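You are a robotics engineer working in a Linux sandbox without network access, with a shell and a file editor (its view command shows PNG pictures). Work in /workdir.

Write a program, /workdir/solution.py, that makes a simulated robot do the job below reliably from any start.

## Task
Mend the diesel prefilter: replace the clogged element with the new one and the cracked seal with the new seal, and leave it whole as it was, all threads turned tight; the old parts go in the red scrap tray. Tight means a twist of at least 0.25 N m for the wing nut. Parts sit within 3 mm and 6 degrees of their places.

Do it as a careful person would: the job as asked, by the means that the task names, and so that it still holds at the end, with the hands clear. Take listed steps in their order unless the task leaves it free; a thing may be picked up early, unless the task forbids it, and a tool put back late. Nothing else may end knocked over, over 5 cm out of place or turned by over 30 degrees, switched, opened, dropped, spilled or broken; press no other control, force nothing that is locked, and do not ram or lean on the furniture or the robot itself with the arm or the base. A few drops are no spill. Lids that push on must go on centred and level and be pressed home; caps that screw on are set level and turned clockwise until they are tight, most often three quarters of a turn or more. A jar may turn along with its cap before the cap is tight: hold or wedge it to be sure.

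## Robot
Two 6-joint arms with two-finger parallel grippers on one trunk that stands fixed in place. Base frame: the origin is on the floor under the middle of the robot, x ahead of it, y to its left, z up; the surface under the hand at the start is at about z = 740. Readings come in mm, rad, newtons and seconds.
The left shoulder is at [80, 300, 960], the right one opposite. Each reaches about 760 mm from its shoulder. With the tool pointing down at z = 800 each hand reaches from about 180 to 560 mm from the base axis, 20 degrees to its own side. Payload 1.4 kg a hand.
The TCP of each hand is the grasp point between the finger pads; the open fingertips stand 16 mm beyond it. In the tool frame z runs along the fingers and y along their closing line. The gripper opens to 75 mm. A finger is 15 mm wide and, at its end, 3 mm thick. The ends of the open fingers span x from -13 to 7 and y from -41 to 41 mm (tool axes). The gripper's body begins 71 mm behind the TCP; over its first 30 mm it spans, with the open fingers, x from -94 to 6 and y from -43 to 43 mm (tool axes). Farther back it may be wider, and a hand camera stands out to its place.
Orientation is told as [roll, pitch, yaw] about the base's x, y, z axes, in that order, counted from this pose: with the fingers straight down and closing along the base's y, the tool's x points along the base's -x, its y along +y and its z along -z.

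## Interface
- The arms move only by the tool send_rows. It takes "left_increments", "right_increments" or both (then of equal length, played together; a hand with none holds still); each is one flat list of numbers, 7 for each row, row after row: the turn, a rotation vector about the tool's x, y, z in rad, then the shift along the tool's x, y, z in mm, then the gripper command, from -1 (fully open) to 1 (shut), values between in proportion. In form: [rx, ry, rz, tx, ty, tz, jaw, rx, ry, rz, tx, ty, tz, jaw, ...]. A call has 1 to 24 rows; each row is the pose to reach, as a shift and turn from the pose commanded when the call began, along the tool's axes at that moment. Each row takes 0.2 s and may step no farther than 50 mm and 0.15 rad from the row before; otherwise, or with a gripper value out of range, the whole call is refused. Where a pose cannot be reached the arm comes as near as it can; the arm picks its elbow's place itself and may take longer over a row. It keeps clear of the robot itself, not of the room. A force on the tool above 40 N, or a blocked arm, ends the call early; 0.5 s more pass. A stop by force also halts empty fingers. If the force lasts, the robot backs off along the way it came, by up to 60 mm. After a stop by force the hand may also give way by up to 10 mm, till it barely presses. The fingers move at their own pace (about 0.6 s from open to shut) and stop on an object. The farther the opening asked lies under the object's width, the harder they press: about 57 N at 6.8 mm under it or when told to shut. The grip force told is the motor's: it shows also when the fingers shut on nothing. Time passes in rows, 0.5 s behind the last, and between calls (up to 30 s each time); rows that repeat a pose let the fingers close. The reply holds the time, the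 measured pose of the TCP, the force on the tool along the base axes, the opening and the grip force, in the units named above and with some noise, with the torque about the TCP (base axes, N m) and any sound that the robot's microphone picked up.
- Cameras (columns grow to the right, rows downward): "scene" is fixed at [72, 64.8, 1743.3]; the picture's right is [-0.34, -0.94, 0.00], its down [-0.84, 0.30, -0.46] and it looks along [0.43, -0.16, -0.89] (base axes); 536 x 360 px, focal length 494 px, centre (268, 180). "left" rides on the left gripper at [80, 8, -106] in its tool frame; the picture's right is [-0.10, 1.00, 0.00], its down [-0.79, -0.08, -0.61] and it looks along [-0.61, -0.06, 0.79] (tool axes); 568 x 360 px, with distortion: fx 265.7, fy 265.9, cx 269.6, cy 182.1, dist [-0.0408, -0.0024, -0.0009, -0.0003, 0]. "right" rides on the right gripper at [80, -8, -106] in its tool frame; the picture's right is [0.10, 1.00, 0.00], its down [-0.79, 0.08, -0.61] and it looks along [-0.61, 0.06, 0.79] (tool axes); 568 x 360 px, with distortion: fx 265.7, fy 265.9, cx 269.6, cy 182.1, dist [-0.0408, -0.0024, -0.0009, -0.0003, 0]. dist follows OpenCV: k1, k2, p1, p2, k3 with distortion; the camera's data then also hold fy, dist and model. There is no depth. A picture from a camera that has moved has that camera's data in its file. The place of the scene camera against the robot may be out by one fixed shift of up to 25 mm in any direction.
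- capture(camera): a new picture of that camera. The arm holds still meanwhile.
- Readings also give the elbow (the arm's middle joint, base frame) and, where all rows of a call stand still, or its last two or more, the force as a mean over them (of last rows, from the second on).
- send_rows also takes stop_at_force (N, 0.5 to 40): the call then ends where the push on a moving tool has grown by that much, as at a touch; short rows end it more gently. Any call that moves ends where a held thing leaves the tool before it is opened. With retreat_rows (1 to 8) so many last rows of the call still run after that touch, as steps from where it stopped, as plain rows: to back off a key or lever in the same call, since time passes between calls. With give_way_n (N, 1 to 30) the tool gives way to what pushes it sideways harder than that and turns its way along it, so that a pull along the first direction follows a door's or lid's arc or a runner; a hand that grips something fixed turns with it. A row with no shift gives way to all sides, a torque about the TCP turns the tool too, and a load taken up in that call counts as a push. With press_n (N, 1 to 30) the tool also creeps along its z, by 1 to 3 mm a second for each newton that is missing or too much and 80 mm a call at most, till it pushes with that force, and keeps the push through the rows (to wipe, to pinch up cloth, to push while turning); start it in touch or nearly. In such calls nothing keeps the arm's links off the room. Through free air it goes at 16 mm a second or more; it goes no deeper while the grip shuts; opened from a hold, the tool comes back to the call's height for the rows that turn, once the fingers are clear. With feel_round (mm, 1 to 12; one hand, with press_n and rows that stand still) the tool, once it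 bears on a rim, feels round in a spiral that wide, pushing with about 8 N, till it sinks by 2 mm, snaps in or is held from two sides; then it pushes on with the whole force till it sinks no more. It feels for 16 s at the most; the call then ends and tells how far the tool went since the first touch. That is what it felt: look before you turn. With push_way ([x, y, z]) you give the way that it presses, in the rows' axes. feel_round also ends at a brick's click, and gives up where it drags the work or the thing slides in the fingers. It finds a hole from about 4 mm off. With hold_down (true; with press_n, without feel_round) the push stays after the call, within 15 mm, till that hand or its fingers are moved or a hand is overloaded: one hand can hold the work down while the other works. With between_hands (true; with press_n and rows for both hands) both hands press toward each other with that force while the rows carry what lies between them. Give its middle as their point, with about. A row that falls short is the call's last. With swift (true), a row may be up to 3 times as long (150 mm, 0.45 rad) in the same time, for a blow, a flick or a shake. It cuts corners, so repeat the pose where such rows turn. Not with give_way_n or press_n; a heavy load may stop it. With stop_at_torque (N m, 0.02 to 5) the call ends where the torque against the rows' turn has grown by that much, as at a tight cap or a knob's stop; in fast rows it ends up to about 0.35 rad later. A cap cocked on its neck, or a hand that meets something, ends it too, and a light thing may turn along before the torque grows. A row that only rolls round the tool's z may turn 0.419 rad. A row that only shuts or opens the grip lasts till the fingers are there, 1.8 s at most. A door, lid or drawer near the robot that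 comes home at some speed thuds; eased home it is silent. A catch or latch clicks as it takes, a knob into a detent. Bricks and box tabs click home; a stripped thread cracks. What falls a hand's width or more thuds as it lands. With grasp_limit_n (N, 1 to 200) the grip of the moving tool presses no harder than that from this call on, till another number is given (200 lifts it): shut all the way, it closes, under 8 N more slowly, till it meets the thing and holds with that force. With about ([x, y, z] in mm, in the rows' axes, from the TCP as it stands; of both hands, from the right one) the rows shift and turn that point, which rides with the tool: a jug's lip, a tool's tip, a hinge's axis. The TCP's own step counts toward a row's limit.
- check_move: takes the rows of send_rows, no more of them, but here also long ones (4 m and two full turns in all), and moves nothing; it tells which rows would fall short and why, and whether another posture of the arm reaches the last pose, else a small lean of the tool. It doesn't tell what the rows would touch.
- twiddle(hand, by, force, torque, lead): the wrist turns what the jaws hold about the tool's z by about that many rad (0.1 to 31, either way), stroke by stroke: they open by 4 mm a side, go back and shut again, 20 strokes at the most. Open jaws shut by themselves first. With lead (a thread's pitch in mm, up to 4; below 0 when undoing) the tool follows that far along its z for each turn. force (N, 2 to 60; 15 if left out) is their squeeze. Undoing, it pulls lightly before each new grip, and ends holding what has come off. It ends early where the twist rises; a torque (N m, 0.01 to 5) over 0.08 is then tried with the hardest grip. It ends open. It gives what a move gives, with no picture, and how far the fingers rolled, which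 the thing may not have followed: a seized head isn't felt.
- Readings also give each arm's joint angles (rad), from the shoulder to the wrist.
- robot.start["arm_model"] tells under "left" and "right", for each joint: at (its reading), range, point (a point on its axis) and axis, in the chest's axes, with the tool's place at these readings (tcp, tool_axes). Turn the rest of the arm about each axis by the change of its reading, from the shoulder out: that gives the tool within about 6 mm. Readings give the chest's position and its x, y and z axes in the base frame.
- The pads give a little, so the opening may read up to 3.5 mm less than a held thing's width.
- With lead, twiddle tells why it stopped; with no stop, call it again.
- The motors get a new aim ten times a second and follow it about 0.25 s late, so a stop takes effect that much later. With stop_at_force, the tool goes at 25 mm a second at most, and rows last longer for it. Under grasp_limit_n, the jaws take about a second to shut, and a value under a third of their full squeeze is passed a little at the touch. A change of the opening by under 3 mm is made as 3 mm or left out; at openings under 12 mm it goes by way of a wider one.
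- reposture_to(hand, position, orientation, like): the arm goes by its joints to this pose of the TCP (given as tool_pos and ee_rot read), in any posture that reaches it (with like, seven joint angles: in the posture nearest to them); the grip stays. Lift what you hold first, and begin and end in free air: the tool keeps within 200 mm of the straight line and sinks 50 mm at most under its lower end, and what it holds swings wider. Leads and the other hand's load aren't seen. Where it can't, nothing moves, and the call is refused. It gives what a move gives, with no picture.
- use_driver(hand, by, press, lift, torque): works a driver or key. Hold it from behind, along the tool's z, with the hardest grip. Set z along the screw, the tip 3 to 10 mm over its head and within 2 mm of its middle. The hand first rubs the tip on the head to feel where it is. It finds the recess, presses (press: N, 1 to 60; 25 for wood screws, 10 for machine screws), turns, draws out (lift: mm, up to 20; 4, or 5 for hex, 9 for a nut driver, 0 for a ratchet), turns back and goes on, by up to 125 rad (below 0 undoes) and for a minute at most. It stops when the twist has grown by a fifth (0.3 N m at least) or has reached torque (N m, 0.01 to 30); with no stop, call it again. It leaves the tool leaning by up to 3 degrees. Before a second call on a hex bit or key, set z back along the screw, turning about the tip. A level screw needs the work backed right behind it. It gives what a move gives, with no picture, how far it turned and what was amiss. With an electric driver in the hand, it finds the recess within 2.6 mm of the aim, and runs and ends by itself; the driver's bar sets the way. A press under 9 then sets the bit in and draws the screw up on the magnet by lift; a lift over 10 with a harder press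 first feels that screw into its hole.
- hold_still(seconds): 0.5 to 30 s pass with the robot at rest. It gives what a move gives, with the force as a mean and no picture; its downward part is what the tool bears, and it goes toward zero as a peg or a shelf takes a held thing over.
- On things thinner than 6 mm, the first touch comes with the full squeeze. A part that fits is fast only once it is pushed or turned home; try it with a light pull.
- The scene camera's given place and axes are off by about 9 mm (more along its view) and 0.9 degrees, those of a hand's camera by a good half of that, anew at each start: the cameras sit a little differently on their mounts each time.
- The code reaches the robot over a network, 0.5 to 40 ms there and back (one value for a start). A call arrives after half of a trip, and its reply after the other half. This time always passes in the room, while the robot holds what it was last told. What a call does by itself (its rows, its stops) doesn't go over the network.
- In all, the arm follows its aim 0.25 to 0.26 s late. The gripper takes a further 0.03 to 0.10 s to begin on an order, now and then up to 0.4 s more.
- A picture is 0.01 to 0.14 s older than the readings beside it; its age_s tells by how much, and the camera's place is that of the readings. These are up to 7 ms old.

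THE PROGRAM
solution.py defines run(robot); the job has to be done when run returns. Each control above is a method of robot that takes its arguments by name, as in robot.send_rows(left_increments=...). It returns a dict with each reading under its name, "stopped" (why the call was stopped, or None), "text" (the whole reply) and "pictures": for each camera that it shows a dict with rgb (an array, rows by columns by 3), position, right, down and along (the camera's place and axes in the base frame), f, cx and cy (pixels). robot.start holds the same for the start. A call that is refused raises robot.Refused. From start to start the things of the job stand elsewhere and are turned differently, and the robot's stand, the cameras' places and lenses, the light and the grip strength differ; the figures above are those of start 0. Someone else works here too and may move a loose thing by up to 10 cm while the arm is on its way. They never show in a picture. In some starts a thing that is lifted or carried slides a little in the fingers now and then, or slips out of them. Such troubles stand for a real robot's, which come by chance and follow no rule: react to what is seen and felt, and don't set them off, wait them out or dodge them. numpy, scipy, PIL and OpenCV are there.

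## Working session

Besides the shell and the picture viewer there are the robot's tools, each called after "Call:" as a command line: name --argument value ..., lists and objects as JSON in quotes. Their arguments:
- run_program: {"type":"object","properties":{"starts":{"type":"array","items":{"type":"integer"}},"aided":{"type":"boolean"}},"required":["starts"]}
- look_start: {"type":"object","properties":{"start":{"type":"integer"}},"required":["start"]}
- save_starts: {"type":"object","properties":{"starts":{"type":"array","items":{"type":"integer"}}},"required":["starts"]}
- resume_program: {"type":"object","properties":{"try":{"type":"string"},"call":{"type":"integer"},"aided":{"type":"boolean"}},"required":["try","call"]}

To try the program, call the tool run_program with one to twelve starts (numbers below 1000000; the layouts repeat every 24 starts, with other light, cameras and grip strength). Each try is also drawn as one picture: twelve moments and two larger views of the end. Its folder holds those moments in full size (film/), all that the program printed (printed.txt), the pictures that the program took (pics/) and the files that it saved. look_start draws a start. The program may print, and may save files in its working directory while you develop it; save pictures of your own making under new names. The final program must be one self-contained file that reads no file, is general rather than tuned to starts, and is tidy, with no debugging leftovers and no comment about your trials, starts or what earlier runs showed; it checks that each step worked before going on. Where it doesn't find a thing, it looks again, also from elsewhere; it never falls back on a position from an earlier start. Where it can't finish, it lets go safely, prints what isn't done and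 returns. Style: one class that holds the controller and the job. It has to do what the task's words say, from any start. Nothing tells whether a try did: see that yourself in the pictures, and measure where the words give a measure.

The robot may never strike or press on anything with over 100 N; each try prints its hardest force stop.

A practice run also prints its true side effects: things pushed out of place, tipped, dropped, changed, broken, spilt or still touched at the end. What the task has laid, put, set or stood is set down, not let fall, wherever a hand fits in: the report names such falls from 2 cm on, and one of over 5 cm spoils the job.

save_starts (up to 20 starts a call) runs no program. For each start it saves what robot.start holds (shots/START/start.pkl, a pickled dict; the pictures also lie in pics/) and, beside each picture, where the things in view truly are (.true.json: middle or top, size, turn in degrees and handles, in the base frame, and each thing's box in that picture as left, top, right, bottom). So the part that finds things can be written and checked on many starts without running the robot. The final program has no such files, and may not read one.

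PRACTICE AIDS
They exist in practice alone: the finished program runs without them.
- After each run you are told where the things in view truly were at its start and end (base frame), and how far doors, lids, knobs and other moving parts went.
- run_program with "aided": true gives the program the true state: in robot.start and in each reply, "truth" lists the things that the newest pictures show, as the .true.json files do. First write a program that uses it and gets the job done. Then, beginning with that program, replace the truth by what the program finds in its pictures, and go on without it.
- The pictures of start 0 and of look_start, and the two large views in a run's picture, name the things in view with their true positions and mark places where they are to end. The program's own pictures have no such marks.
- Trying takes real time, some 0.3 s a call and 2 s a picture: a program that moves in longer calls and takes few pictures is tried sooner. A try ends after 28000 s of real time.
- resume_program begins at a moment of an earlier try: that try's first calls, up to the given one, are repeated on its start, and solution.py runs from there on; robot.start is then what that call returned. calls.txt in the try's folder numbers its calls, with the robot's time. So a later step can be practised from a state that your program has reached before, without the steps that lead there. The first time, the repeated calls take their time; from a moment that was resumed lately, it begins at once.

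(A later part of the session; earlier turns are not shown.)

```bash
cd /workdir && cat src/10_head.py src/20_shapes.py src/25_parts.py src/27_grips.py
```

```text
"""Mend the diesel prefilter: new element, new seal, old parts into the scrap tray.

The filter is bolted down, so it serves as the landmark on which both arms and their
cameras are calibrated. Every part is found by its colours, measured by its edges,
and measured again in the fingers before it is threaded over the stud.
Lengths are in mm, angles in rad, poses are 4 x 4 matrices.
"""
from contextlib import suppress
from dataclasses import dataclass
from itertools import product
from types import SimpleNamespace
from typing import Callable

import cv2
import numpy as np
from scipy.spatial.transform import Rotation

HANDS = ("right", "left")
BENCH = 740.0
OPEN = 75.0
DEGREE = np.pi / 180
X, Y, Z = np.eye(3)


# ---------------------------------------------------------------- poses

def frame(turn=(0, 0, 0), shift=(0, 0, 0)):
    """Pose(s) from rotation vector(s) and shift(s)."""
    turn, shift = np.broadcast_arrays(np.asarray(turn, float), np.asarray(shift, float))
    pose = np.zeros(turn.shape[:-1] + (4, 4))
    matrices = Rotation.from_rotvec(turn.reshape(-1, 3).copy()).as_matrix()
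    pose[..., :3, :3] = matrices.reshape(turn.shape[:-1] + (3, 3))
    pose[..., :3, 3] = shift
    pose[..., 3, 3] = 1
    return pose


def shifted(shift):
    return frame(shift=shift)


def turned(axis, angle):
    return frame(turn=np.multiply.outer(angle, axis))


def step(change):
    """Pose(s) from six numbers: the shift, then the rotation vector."""
    return frame(change[..., 3:], change[..., :3])


def gap(first, second):
    """The six numbers that lead from the first pose to the second, in the first one's axes."""
    between = np.linalg.inv(first) @ second
    turn = Rotation.from_matrix(between[..., :3, :3].reshape(-1, 3, 3)).as_rotvec()
    return np.concatenate([between[..., :3, 3], turn.reshape(between.shape[:-2] + (3,))], -1)


def carry(pose, points):
    """Points given in a pose's axes, in the axes outside it."""
    return np.atleast_2d(points) @ np.swapaxes(pose[..., :3, :3], -1, -2) + pose[..., None, :3, 3]


def unit(vectors):
    return vectors / (np.linalg.norm(vectors, axis=-1, keepdims=True) + 1e-12)


def wrap(angle, period=2 * np.pi):
    return (angle + period / 2) % period - period / 2


def bearing(vector):
    return np.arctan2(vector[..., 1], vector[..., 0])


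def lean(pose):
    """The angle between a pose's z and the vertical."""
    return np.arccos(np.clip(pose[..., 2, 2], -1, 1))


def tool_pose(position, heading, tilt=0.0):
    """The tool pointing down, its camera looking along the heading, tilted toward the heading."""
    return shifted(position) @ turned(Z, heading) @ turned(Y, np.pi - np.asarray(tilt))


def spread(shift, turn, pose=np.eye(4)):
    """Covariance of a pose, in its own axes, from standard deviations in the axes outside it."""
    sizes = np.r_[np.broadcast_to(shift, 3), np.broadcast_to(turn, 3)]
    root = sizes[:, None] * np.kron(np.eye(2), pose[:3, :3])
    return root.T @ root


def grid(*axes):
    return np.stack(np.meshgrid(*axes, indexing="ij"), -1).reshape(-1, len(axes)).astype(float)



# ---------------------------------------------------------------- shapes
# An edge is a row of ten numbers: point, direction, and the change in red, green, blue and
# saturation that is expected when it is crossed from left to right (all zero: any change).

BRIGHTER = np.array([0.33, 0.34, 0.33, 0])
WARMER = np.array([0.8, 0.2, -1, 0])
REDDER = np.array([1.0, -1, 0, 0])
MORE_RED = np.array([1.0, 0, 0, 0])
PALER = np.array([0.0, 0, 0, -1])
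ANY = np.zeros(4)
WOOD, GREY, WHITE, CHARCOAL, BLACK, RED, BLUE, GREEN, YELLOW, AMBER = range(10)
FACING, SQUARELY, BESIDE = (-1, 0), (-1, -0.35), (-0.27, 0.27)


def line(start, end, count, change):
    start, end = np.asarray(start, float), np.asarray(end, float)
    points = start + np.outer((np.arange(count) + 0.7) / (count + 0.4), end - start)
    return np.c_[points, np.tile(np.r_[unit(end - start), change], (count, 1))]


def circle(radius, height, count, centre=(0, 0)):
    angle = (np.arange(count) + 0.5) * 2 * np.pi / count
    return np.c_[centre[0] + radius * np.cos(angle), centre[1] + radius * np.sin(angle),
                 np.full(count, height)]


def rim(radius, height, count, change, centre=(0, 0)):
    return np.c_[circle(radius, height, count, centre), np.cross(Z, circle(1, 0, count)),
                 np.tile(change, (count, 1))]


def around(edges, inside, eye):
    """The edges, directed so that the eye has the point inside on their left."""
    points, directions = edges[:, :3], edges[:, 3:6]
    sense = np.sign((np.cross(directions, eye - points) * (points - inside)).sum(1))
    return np.c_[points, directions * sense[:, None], edges[:, 6:]]


def drum(radius, foot, top, eye, change):
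    """The outline of an upright cylinder."""
    edges = []
    for height, open_end in ((foot, eye[2] < foot), (top, eye[2] > top)):
        end = rim(radius, height, int(12 + 1.5 * radius), change)
        edges.append(end[(end[:, :2] @ eye[:2] > radius ** 2) != open_end])
    half = np.arccos(min(1.0, radius / (np.hypot(*eye[:2]) + 1e-9)))
    if half > 0.6:
        for angle in bearing(eye) + np.array([half, -half]):
            side = radius * np.array([np.cos(angle), np.sin(angle)])
            edges.append(line([*side, foot], [*side, top], int((top - foot) / 4.5), change))
    return around(np.concatenate(edges), Z * (foot + top) / 2, eye)


def bore(radius, foot, top, eye, change):
    """The mouth of a hole, at the end that is turned to the eye."""
    height = top if eye[2] > top else foot
    edges = around(rim(radius, height, 14, change), Z * height, eye)
    return edges if abs(unit(eye - Z * (foot + top) / 2)[2]) > 0.45 else edges[:0]


def slab(low, high, eye, spacing, change, taper=0.0):
    """The outline of a flat box between two corners, its foot set in by the taper."""
    corners = np.array([low[:2], (high[0], low[1]), high[:2], (low[0], high[1])], float)
    sides = []
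    for start, end in zip(corners, np.roll(corners, -1, 0)):
        side = line([*start, high[2]], [*end, high[2]], int(np.hypot(*(end - start)) / spacing), change)
        outward = np.cross(side[0, 3:6], Z)
        down = (low[2] - high[2]) * Z - taper * outward
        if (eye - side[0, :3]) @ np.cross(down, side[0, 3:6]) > 0:
            side[:, :3] += down
        sides.append(side)
    return np.concatenate(sides)


def hoop(radius, thickness, height, eye, change, sparse):
    """The outline of a ring whose section is a rounded square, sparse where its shadow lies."""
    edges = rim(radius, height, 48, change)
    points, directions = edges[:, :3], edges[:, 3:6]
    across = unit(np.cross(directions, eye - points))
    across *= thickness * (1 + 0.45 * across[:, 2:] ** 2 * (1 - across[:, 2:] ** 2))
    edges = np.r_[np.c_[points + across, directions, edges[:, 6:]],
                  np.c_[points - across, -directions, edges[:, 6:]]]
    return edges[(edges[:, 2] > height - thickness / 3) | (np.arange(len(edges)) % sparse == 0)]


def behind(points, eye, cylinder, grown=0.0):
    """Which points an upright cylinder (x, y, radius, foot, top) hides from the eye."""
    x, y, radius, foot, top = cylinder
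    ray = eye - points + 1e-9
    ends = (np.array([[foot - grown], [top + grown]]) - points[:, 2]) / ray[:, 2]
    first, last = np.maximum(ends.min(0), 0), np.minimum(ends.max(0), 1)
    offset = points[:, :2] - (x, y)
    nearest = np.clip(-(offset * ray[:, :2]).sum(1) / (ray[:, :2] ** 2).sum(1), first, last)
    miss = np.linalg.norm(offset + nearest[:, None] * ray[:, :2], axis=1)
    return (first < last) & (miss < radius + grown)


def distance(shape, points):
    """How far points, given in a thing's axes, lie outside its cylinders and boxes."""
    def outside(*excess):
        return (np.sqrt(sum(np.maximum(part, 0) ** 2 for part in excess))
                + np.minimum(np.max(excess, axis=0), 0))

    x, y, z = points.T
    return np.min(
        [outside(np.hypot(x - at_x, y - at_y) - radius, np.maximum(foot - z, z - top))
         for at_x, at_y, radius, foot, top in shape.cylinders]
        + [outside(*(np.abs(carry(np.linalg.inv(middle), points)) - half).T)
           for middle, half in shape.boxes], axis=0)


def box(low, high, pose=np.eye(4)):
    """A box between two corners, as the pose of its middle and its half sizes."""
    return pose @ shifted(np.add(low, high) / 2), np.subtract(high, low) / 2


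def patch(points, colour, weight, normals=(0, 0, 0), slants=FACING):
    """Where a colour is expected or, with a negative weight, not expected.

    A point counts only while the cosine between its normal and the ray lies within the slants.
    """
    points = np.atleast_2d(points)
    return np.c_[points, np.broadcast_to(normals, points.shape),
                 np.tile([colour, weight / len(points), *slants], (len(points), 1))]


def mantle(radius, heights, colour, weight, slants=FACING):
    """Patches round an upright cylinder."""
    return np.concatenate([patch(circle(radius, height, 12), colour, weight / len(heights),
                                 circle(1, 0, 12), slants) for height in heights])


def lid(radius, height, colour, weight):
    """Patches on a cylinder's top: its colour inside the rim, and another one outside."""
    return np.r_[patch(circle(0.6 * radius, height, 5), colour, weight / 4, Z),
                 patch(circle(radius - 2.5, height, 9), colour, weight / 2, Z),
                 patch(circle(radius + 5, height, 9), colour, -weight / 2, Z)]


# ---------------------------------------------------------------- the gripper

FINGER_OUTLINE = np.array([
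    (6.4, 20.5, -46), (6.1, 13.3, -28), (5.2, 7.3, -11), (5.2, 5.5, 0), (5.05, 2.7, 15.5),
    (4.5, 1.6, 16), (4.5, 0.25, 16), (-6.5, 0.25, 15.8), (-15.7, 0.1, 5), (-28.6, 0.75, -10),
    (-48.3, 2.1, -32)])


def finger_edges(opening):
    edges = []
    for side in (1, -1):
        outline = (FINGER_OUTLINE + Y * opening / 2) * (1, side, 1)
        edges += [line(a, b, 4, side * BRIGHTER) for a, b in zip(outline, outline[1:])]
    return np.concatenate(edges)


def gripper_balls(opening):
    """Balls (x, y, z, radius) in the tool's axes that stand for fingers, rail, camera and wrist.

    The first is the wrist's motor, which does not turn with the tool and is placed later.
    The radii at the fingertips are negative, since they may touch lightly.
    """
    front, back = FINGER_OUTLINE[:5], FINGER_OUTLINE[:6:-1]
    finger = []
    for z in (16, 12, 7, 1, -6, -14, -22, -30, -38, -46):
        last, first = np.interp(z, front[:, 2], front[:, 0]), np.interp(z, back[:, 2], back[:, 0])
        first -= max(0, back[0, 2] - z)
        thickness = np.interp(z, front[:, 2], front[:, 1])
        for share in np.linspace(0, 1, int((last - first) / 11) + 2):
            x = first + share * (last - first)
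            finger += [(x, opening / 2, z), (x, opening / 2 + thickness * (0.5 + share / 2), z)]
    half = max(58, opening / 2 + 31)
    points = np.r_[finger, np.multiply(finger, (1, -1, 1)),
                   grid(np.linspace(-94, 7, 10), np.linspace(-half, half, 13), [-55]),
                   grid([-94, 7], np.linspace(-half, half, 13), [-72, -90]),
                   grid(np.linspace(-80, -7, 5), [-half, half], [-72, -90])]
    return np.r_[[(-45, 0, -165, 42)], np.c_[points, np.interp(points[:, 2], (0, 12), (0, -2))],
                 grid([-45], [0], [-110, -140], [32]), grid([-45], [0], [-180, -220], [45]),
                 grid([5, 25, 45, 65], [-10, 10], [-123], [7]), grid([85], [-14, 14], [-120], [20])]


# ---------------------------------------------------------------- the things
# Each thing's origin is in the middle of its foot, with z up as it stands in the filter.

SEAL_RADIUS = 26.0
SPIGOT_TOP, STUD_TOP = 63.0, 161.0
PITCH, NUT_FREE = 1.25, 155.5
WING = np.array([(9.5, 3.6), (14.5, 4.6), (22.4, 12), (21.5, 22.3), (14.7, 22.4), (9.5, 14.8)])
SEATS = {"old seal": 50, "new seal": 50, "old element": 63, "new element": 63,
         "collar": 123, "bowl": 56, "nut": 148}
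RINGS = ("old seal", "new seal")


@dataclass
class Shape:
    """What a thing looks like, what room it takes, and how it can lie on the bench.

    It stands up by itself from the steady tilt, and looks the same after a turn by its symmetry.
    A search tries it at these strides, with its middle within the hollow of its colour.
    """

    edges: Callable
    patches: list
    colour: int
    middle: tuple
    cylinders: list = ()
    boxes: list = ()
    rests: list = (np.eye(4),)
    steady: float = 0.35
    symmetry: float = 0.0
    stride: float = 6.0
    yaw_stride: float = 0.25
    hollow: float = 8.0
    side_patches: list = ()

    def __post_init__(self):
        self.side_patches = np.concatenate(self.side_patches or self.patches)
        self.patches = np.concatenate(self.patches)
        self.hulls = [np.concatenate([circle(radius, height, 4 * int(radius / 6 + 1), (x, y))
                                      for height in (foot, top)])
                      for x, y, radius, foot, top in self.cylinders]
        self.hulls += [carry(middle, grid(*zip(-half, half))) for middle, half in self.boxes]
        self.shell = np.concatenate(self.hulls)
        self.bounds = self.shell.min(0), self.shell.max(0)

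    def looks(self, pose):
        """The patches for a pose: on its side, a thing's metal ends mirror the bench."""
        return self.side_patches if lean(pose) > 0.9 else self.patches


def head_edges(eye):
    washers = [rim(7.95, 10, 10, -BRIGHTER, centre) for centre in product((-37, 37), (-62, 62))]
    return np.concatenate([
        slab((-49.5, -74.55, 3.2), (49.5, 74.55, 7.4), eye, 5, WARMER),
        slab((-47.95, -45.1, 9.1), (-36.15, 45.1, 9.1), eye, 3.9, -BRIGHTER),
        rim(33.6, 34, 16, ANY), *washers])


def nut_edges(eye):
    hub = drum(8.85, 0.6, 13.8, eye, PALER)
    edges = [hub[np.abs(hub[:, 0]) > 4], bore(4.4, 0, 13.8, eye, BRIGHTER)]
    for side in (1, -1):
        corners = np.c_[np.zeros(len(WING)), WING * (side, 1)]
        for start, end in zip(corners, corners[1:]):
            in_view = side * np.cross(end - start, X) @ (eye - start) > 0
            face = 2.1 * X * np.sign(eye[0]) * (-1 if in_view else 1)
            edge = line(start + face, end + face, int(np.linalg.norm(end - start) / 2), PALER)
            edges.append(around(edge, corners.mean(0), eye))
    return np.concatenate(edges)


def collar_edges(eye):
    return np.r_[drum(16.95, 0.9, 2.7, eye, ANY), drum(11.6, 3, 19, eye, ANY),
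                 bore(6.3, 0, 19, eye, BRIGHTER)]


def bowl_edges(eye):
    top, hole = rim(27.4, 91.7, 48, ANY), bore(4.6, 89, 92, eye, ANY)
    steepness = unit(eye - 92 * Z)[2]
    if steepness > 0.78:
        return np.r_[top, hole]
    cap = np.r_[drum(27.75, 83, 91.8, eye, ANY), hole]
    if steepness > 0.45:
        return np.r_[cap, top[top[:, :2] @ unit(eye[:2]) > 12]]
    wall, joint = drum(27.3, 0, 80, eye, PALER), top if steepness > 0 else rim(27.6, 83, 48, ANY)
    return np.r_[cap, wall[wall[:, 2] < 80], joint[joint[:, :2] @ unit(eye[:2]) > 12]]


def leaflet_edges(eye):
    left, right = carry(LEAFLET_FACE, [(0, 210, 0), (0, 210, 200), (0, -210, 0), (0, -210, 200)]
                        ).reshape(2, 2, 3)
    return np.r_[line(left[1], left[0], 12, -PALER), line(left[0], right[0], 40, -PALER),
                 line(right[0], right[1], 12, -PALER)]


def lying(height, middle, pitch=np.pi / 2, roll=0.0):
    """The pose of a thing that has fallen over, with the middle of its axis at this height."""
    return frame(pitch * Y, height * Z) @ frame(roll * Z, -middle * Z)


def element_edges(eye):
    caps, pleats = (drum(radius, 0.3, 59.7, eye, ANY) for radius in (20.3, 19.85))
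    end = rim(20.25, 59.5 if eye[2] > 30 else 0.5, 40, ANY)
    return np.r_[caps[caps[:, 5] == 0], pleats[pleats[:, 5] != 0], bore(6.4, 0, 60, eye, BRIGHTER),
                 end[end[:, :2] @ unit(eye[:2]) > 9]]


def element(pleats, caps):
    return Shape(
        element_edges,
        [*caps, mantle(20, (9, 30, 51), pleats, 2), mantle(26, (10, 30, 50), pleats, -3, BESIDE),
         patch([(0, 0, -9), (0, 0, 69)], pleats, -0.4, [-Z, Z], BESIDE)],
        pleats, (0, 0, 30), cylinders=[(0, 0, 20.3, 0, 60)], rests=[np.eye(4), lying(20.3, 30)],
        side_patches=[mantle(20, (7, 30, 53), pleats, 4), mantle(25, (5, 30, 55), pleats, -2, BESIDE),
                      mantle(20, (-4, 64), pleats, -2, SQUARELY)])


def seal(colour, change, sparse, rests):
    return Shape(
        lambda eye: hoop(SEAL_RADIUS, 3, 3, eye, change, sparse),
        [patch(circle(SEAL_RADIUS, 3, 24), colour, 2), patch(circle(15, 3, 8), colour, -0.5),
         patch(circle(35, 3, 12), colour, -0.5)],
        colour, (0, 0, 3), cylinders=[(*at[:2], 3, 0.5, 5.5) for at in circle(SEAL_RADIUS, 0, 20)],
        rests=rests, stride=4, hollow=26)


LEAFLET_FACE = frame(30 * DEGREE * Y, -96 * X)
BARE_BENCH = patch(np.r_[circle(15, 0, 4), circle(45, 0, 8)], WOOD, 1)
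TRAY_RIM = slab((-63.5, -93.3, 30), (63.5, 93.3, 30), Z, 30, ANY)
TRAY_OUTWARD = np.cross(TRAY_RIM[:, 3:6], Z)
SHAPES = {
    "head": Shape(
        head_edges,
        [patch(grid([-2, 2], [-68, -63], [23]), BLUE, 2, unit(0.6 * Z - Y)),
         patch(grid([-2, 2], [63, 68], [23]), RED, 2, unit(0.6 * Z + Y)),
         patch(grid([-42], [-42, 42], [9]), WHITE, 0.5),
         patch(grid([-44, -30, 22, 44], [-69, -50, 50, 69], [8]), GREY, 3),
         patch(grid([-58, 58], [-66, -40, 40, 66], [4]), WOOD, 1.5),
         patch(grid([-42, -25, 25, 42], [-83, 83], [4]), WOOD, 1.5)],
        GREY, (0, 0, 4), symmetry=2 * np.pi, stride=9, hollow=15, boxes=[box((-50, -75, 0), (50, 75, 9))],
        cylinders=[(0, 0, 33.6, 8, 34), (0, 0, 27, 34, 50), (0, 0, 25.5, 50, 57.5),
                   (0, 0, 22, 50, SPIGOT_TOP), (0, 0, 5.5, SPIGOT_TOP, 135), (0, 0, 4, 135, STUD_TOP)]
        + [(0, y, 9.5, 12, 30) for y in (-66, -54, -41, 41, 54, 66)]),
    "nut": Shape(
        nut_edges,
        [patch(grid([0], [-19, -14, 14, 19], [12, 18]), YELLOW, 2), mantle(8, [6], YELLOW, 2),
         patch(grid([0], [-29, 29], [8, 18]), YELLOW, -0.8), mantle(15, [2], YELLOW, -1, BESIDE),
         patch(grid([-16, 16], [-19, 19], [14]), YELLOW, -0.8)],
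        YELLOW, (0, 0, 7), symmetry=np.pi, stride=4,
        rests=[np.eye(4), lying(9, 7, roll=0.3), lying(9, 7, roll=-0.3)], steady=0.5,
        cylinders=[(0, 0, 9.3, 0, 14)] + [(0, y, 2.5, 8, 23) for y in (-20, -16, -12, 12, 16, 20)]),
    "collar": Shape(
        collar_edges,
        [patch(circle(9.5, 18, 8), WHITE, 1, Z), patch(circle(14, 2, 10), GREY, 1),
         patch(circle(9.5, 16, 8), GREY, 1, -Z), patch([0, 0, 19], WHITE, -0.2, Z),
         patch(circle(23, -2, 12), GREY, -1.5), mantle(17, [16], GREY, -1, BESIDE)],
        GREY, (0, 0, 7), cylinders=[(0, 0, 17, 0, 3), (0, 0, 12, 3, 19)], stride=4,
        rests=[np.eye(4), lying(15, 7, 1.87), lying(12, 7, np.pi)], steady=0.8, yaw_stride=0.4),
    "bowl": Shape(
        bowl_edges,
        [lid(29, 89, GREY, 2), mantle(27, [87], GREY, 0.5), mantle(27, (20, 60), GREY, -0.5)],
        GREY, (0, 0, 86), cylinders=[(0, 0, 27.8, 0, 92)], rests=[np.eye(4), lying(27.6, 46)],
        stride=5, yaw_stride=0.16, hollow=26,
        side_patches=[mantle(27.5, [87.5], GREY, 3, SQUARELY), mantle(35, [87], GREY, -1.5, BESIDE),
                      mantle(23, (6, 25, 45), AMBER, 2.5, BESIDE),
                      mantle(34, (6, 25, 45), AMBER, -1, BESIDE),
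                      patch(circle(15, 125, 6), GREY, -1), mantle(24, (25, 50), GREY, -0.5, BESIDE)]),
    "old element": element(BLACK, [patch(circle(14, 60, 8), BLACK, -1, Z),
                                   patch(circle(2, 60, 3), BLACK, 0.4, Z)]),
    "new element": element(YELLOW, [lid(20, 60, GREY, 1)]),
    "old seal": seal(CHARCOAL, MORE_RED, 3, [np.eye(4)]),
    "new seal": seal(GREEN, REDDER, 1, [np.eye(4), shifted(12 * Z)]),
    "rest": Shape(
        lambda eye: slab((-15.8, -39.8, 12), (15.8, 39.8, 12), eye, 3, -BRIGHTER),
        [patch(grid([-10, 10], [-35, 0, 35], [12]), WOOD, 1)],
        WOOD, (0, 0, 12), symmetry=np.pi, boxes=[box((-16, -40, 0), (16, 40, 12))]),
    "tray": Shape(
        lambda eye: slab((-63.5, -93.3, 0), (63.5, 93.3, 30), eye, 9, -REDDER, taper=4),
        [patch(TRAY_RIM[:, :3] - 6 * TRAY_OUTWARD - 6 * Z, RED, 2),
         patch(TRAY_RIM[:, :3] + 6 * TRAY_OUTWARD, RED, -1.5, -TRAY_OUTWARD),
         patch(TRAY_RIM[:, :3] + 6 * TRAY_OUTWARD - 30 * Z, RED, -1.5, TRAY_OUTWARD)],
        RED, (0, 0, 4), symmetry=np.pi, stride=9, yaw_stride=0.15,
        boxes=[box((-65, -95, -10), (65, 95, 4)), box((-69, -99, 0), (-58, 99, 32)),
               box((58, -99, 0), (69, 99, 32)), box((-69, -99, 0), (69, -88, 32)),
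               box((-69, 88, 0), (69, 99, 32))]),
    "leaflet": Shape(
        leaflet_edges,
        [patch(carry(LEAFLET_FACE, grid([0], np.linspace(-204, 204, 12), [6, 130])), GREY, 2),
         patch(carry(LEAFLET_FACE, grid([0], [-204, 204], [30, 60, 90])), WHITE, 1),
         patch(carry(LEAFLET_FACE, grid([0], [-222, 222], [40, 70, 100])), WHITE, -1),
         patch(grid([-106], np.linspace(-200, 200, 12), [0]), WOOD, 1.5)],
        GREY, (-60, 0, 62), symmetry=2 * np.pi, stride=16,
        boxes=[box((0, -210, 0), (200, 210, 306), LEAFLET_FACE)]),
}


# ---------------------------------------------------------------- the grips

@dataclass
class Grip:
    """A way to hold a part: the tool's pose in the part's axes, and how the fingers are set.

    In a backed grip the fingertips ride on what the part lies on. A makeshift grip only serves
    to stand a fallen part up, or to bring it to where there is more room.
    """

    tool: np.ndarray
    gape: float
    width: float
    force: float
    cost: float = 0.0
    backed: bool = False
    makeshift: bool = False


def across(height, pad, tilts, *fingers, heading=0.0, makeshift=False, backed=False):
    """Grips across a part, with a point of the pads on its axis at this height."""
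    return [Grip(tool_pose(height * Z, heading, tilt) @ shifted(np.negative(pad)), *fingers,
                 0 if makeshift else 8 * abs(tilt + 0.3), backed, makeshift) for tilt in tilts]


def by_the_ends(length, depth):
    """Grips on the two ends of a part that lies on its side."""
    return [Grip(shifted(length / 2 * Z) @ turned(Y, -np.pi / 2) @ tool_pose(-depth * Z, heading),
                 min(length + 20, OPEN), length, 20, makeshift=True)
            for heading in (np.pi / 2, -np.pi / 2)]


def by_the_wall():
    """Grips on a ring's wall: leaning outward, or upright where the ring is backed from below."""
    wall = shifted([-SEAL_RADIUS, 0, 3])
    grips = []
    for heading in (np.pi / 2, -np.pi / 2):
        for tilt, cost in ((0, 0), (-0.3, 1), (0.25, 2)):
            leaning = wall @ turned(Y, -0.65) @ tool_pose([0, 0, 0], heading, tilt) @ shifted([1, 0, -11])
            grips.append(Grip(leaning, 17, 7.5, 25, cost))
        upright = wall @ tool_pose([0, 0, 0], heading, -0.38) @ shifted([3.5, 0, -14])
        grips.append(Grip(upright, 18, 6.3, 25, 2, backed=True))
    return grips


BEAM_FRONT, BEAM_TOP, MAST, OTHER_ARM = 150.0, 865.0, 80.0, 285.0
NUT_GAPE, NUT_PINCH, NUT_SQUEEZE = 57, 41, 38
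CLASP = tool_pose(3 * Z, 0, -0.3) @ shifted(-7 * Z)
SPINS = np.arange(24) * np.pi / 12
TILTS = (-0.3, -0.1, 0.1, 0.3, 0.55, 0.8)
SIDE_TILTS = (0.9, 1.05, 1.2, 1.35, 1.57, 1.9, -0.6, -0.8, -1.05, -1.3, -1.57, -1.9)
ELEMENT_GRIPS = (across(46, (-2, 0, 5), TILTS, 60, 39.5, 20) + by_the_ends(60, -5)
                 + across(46, (-2, 0, 5), SIDE_TILTS, 60, 39.5, 20, makeshift=True))
GRIPS = {
    "nut": (across(16.5, (-2, 0, 5), TILTS, 58, 44.8, 30) + by_the_ends(14, -10)
            + across(16.5, (-3, 0, 7.5), SIDE_TILTS, 58, 44.2, 20, makeshift=True, backed=True)
            + across(8, (-1, 0, 11), TILTS, 40, 17.3, 20, heading=np.pi / 2, makeshift=True)),
    "bowl": (across(72, (-2, 0, 5), TILTS, OPEN, 54.6, 25)
             + across(72, (-2, 0, 5), SIDE_TILTS, OPEN, 54.6, 25, makeshift=True)),
    "collar": (across(13, (-1, 0, 11), TILTS, 45, 22.8, 20)
               + across(13, (-1, 0, 11), (1.3, 1.42, 1.57), 45, 22.8, 20, makeshift=True)
               + across(1.5, (-1, 0, 10), (1.9, -1.9, 2.55, 2.8), 50, 33, 15, makeshift=True)),
    "old element": ELEMENT_GRIPS,
    "new element": ELEMENT_GRIPS,
    "old seal": by_the_wall(),
    "new seal": by_the_wall(),
}
# On the way down the stud: at which heights of its foot a part meets a narrow spot, and with
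# which of its own heights; then the height at which it is let go.
GATES = {
    "new seal": ([(66, 0)], 63.5),
    "new element": ([(STUD_TOP, 0)], SEATS["new element"]),
    "collar": ([(STUD_TOP, 0)], SEATS["collar"]),
    "bowl": ([(125, 0), (75, 86)], SEATS["bowl"]),
    "nut": ([(STUD_TOP, 0)], NUT_FREE),
}


class Setback(Exception):
    """A step did not work out and has to be done again."""
```

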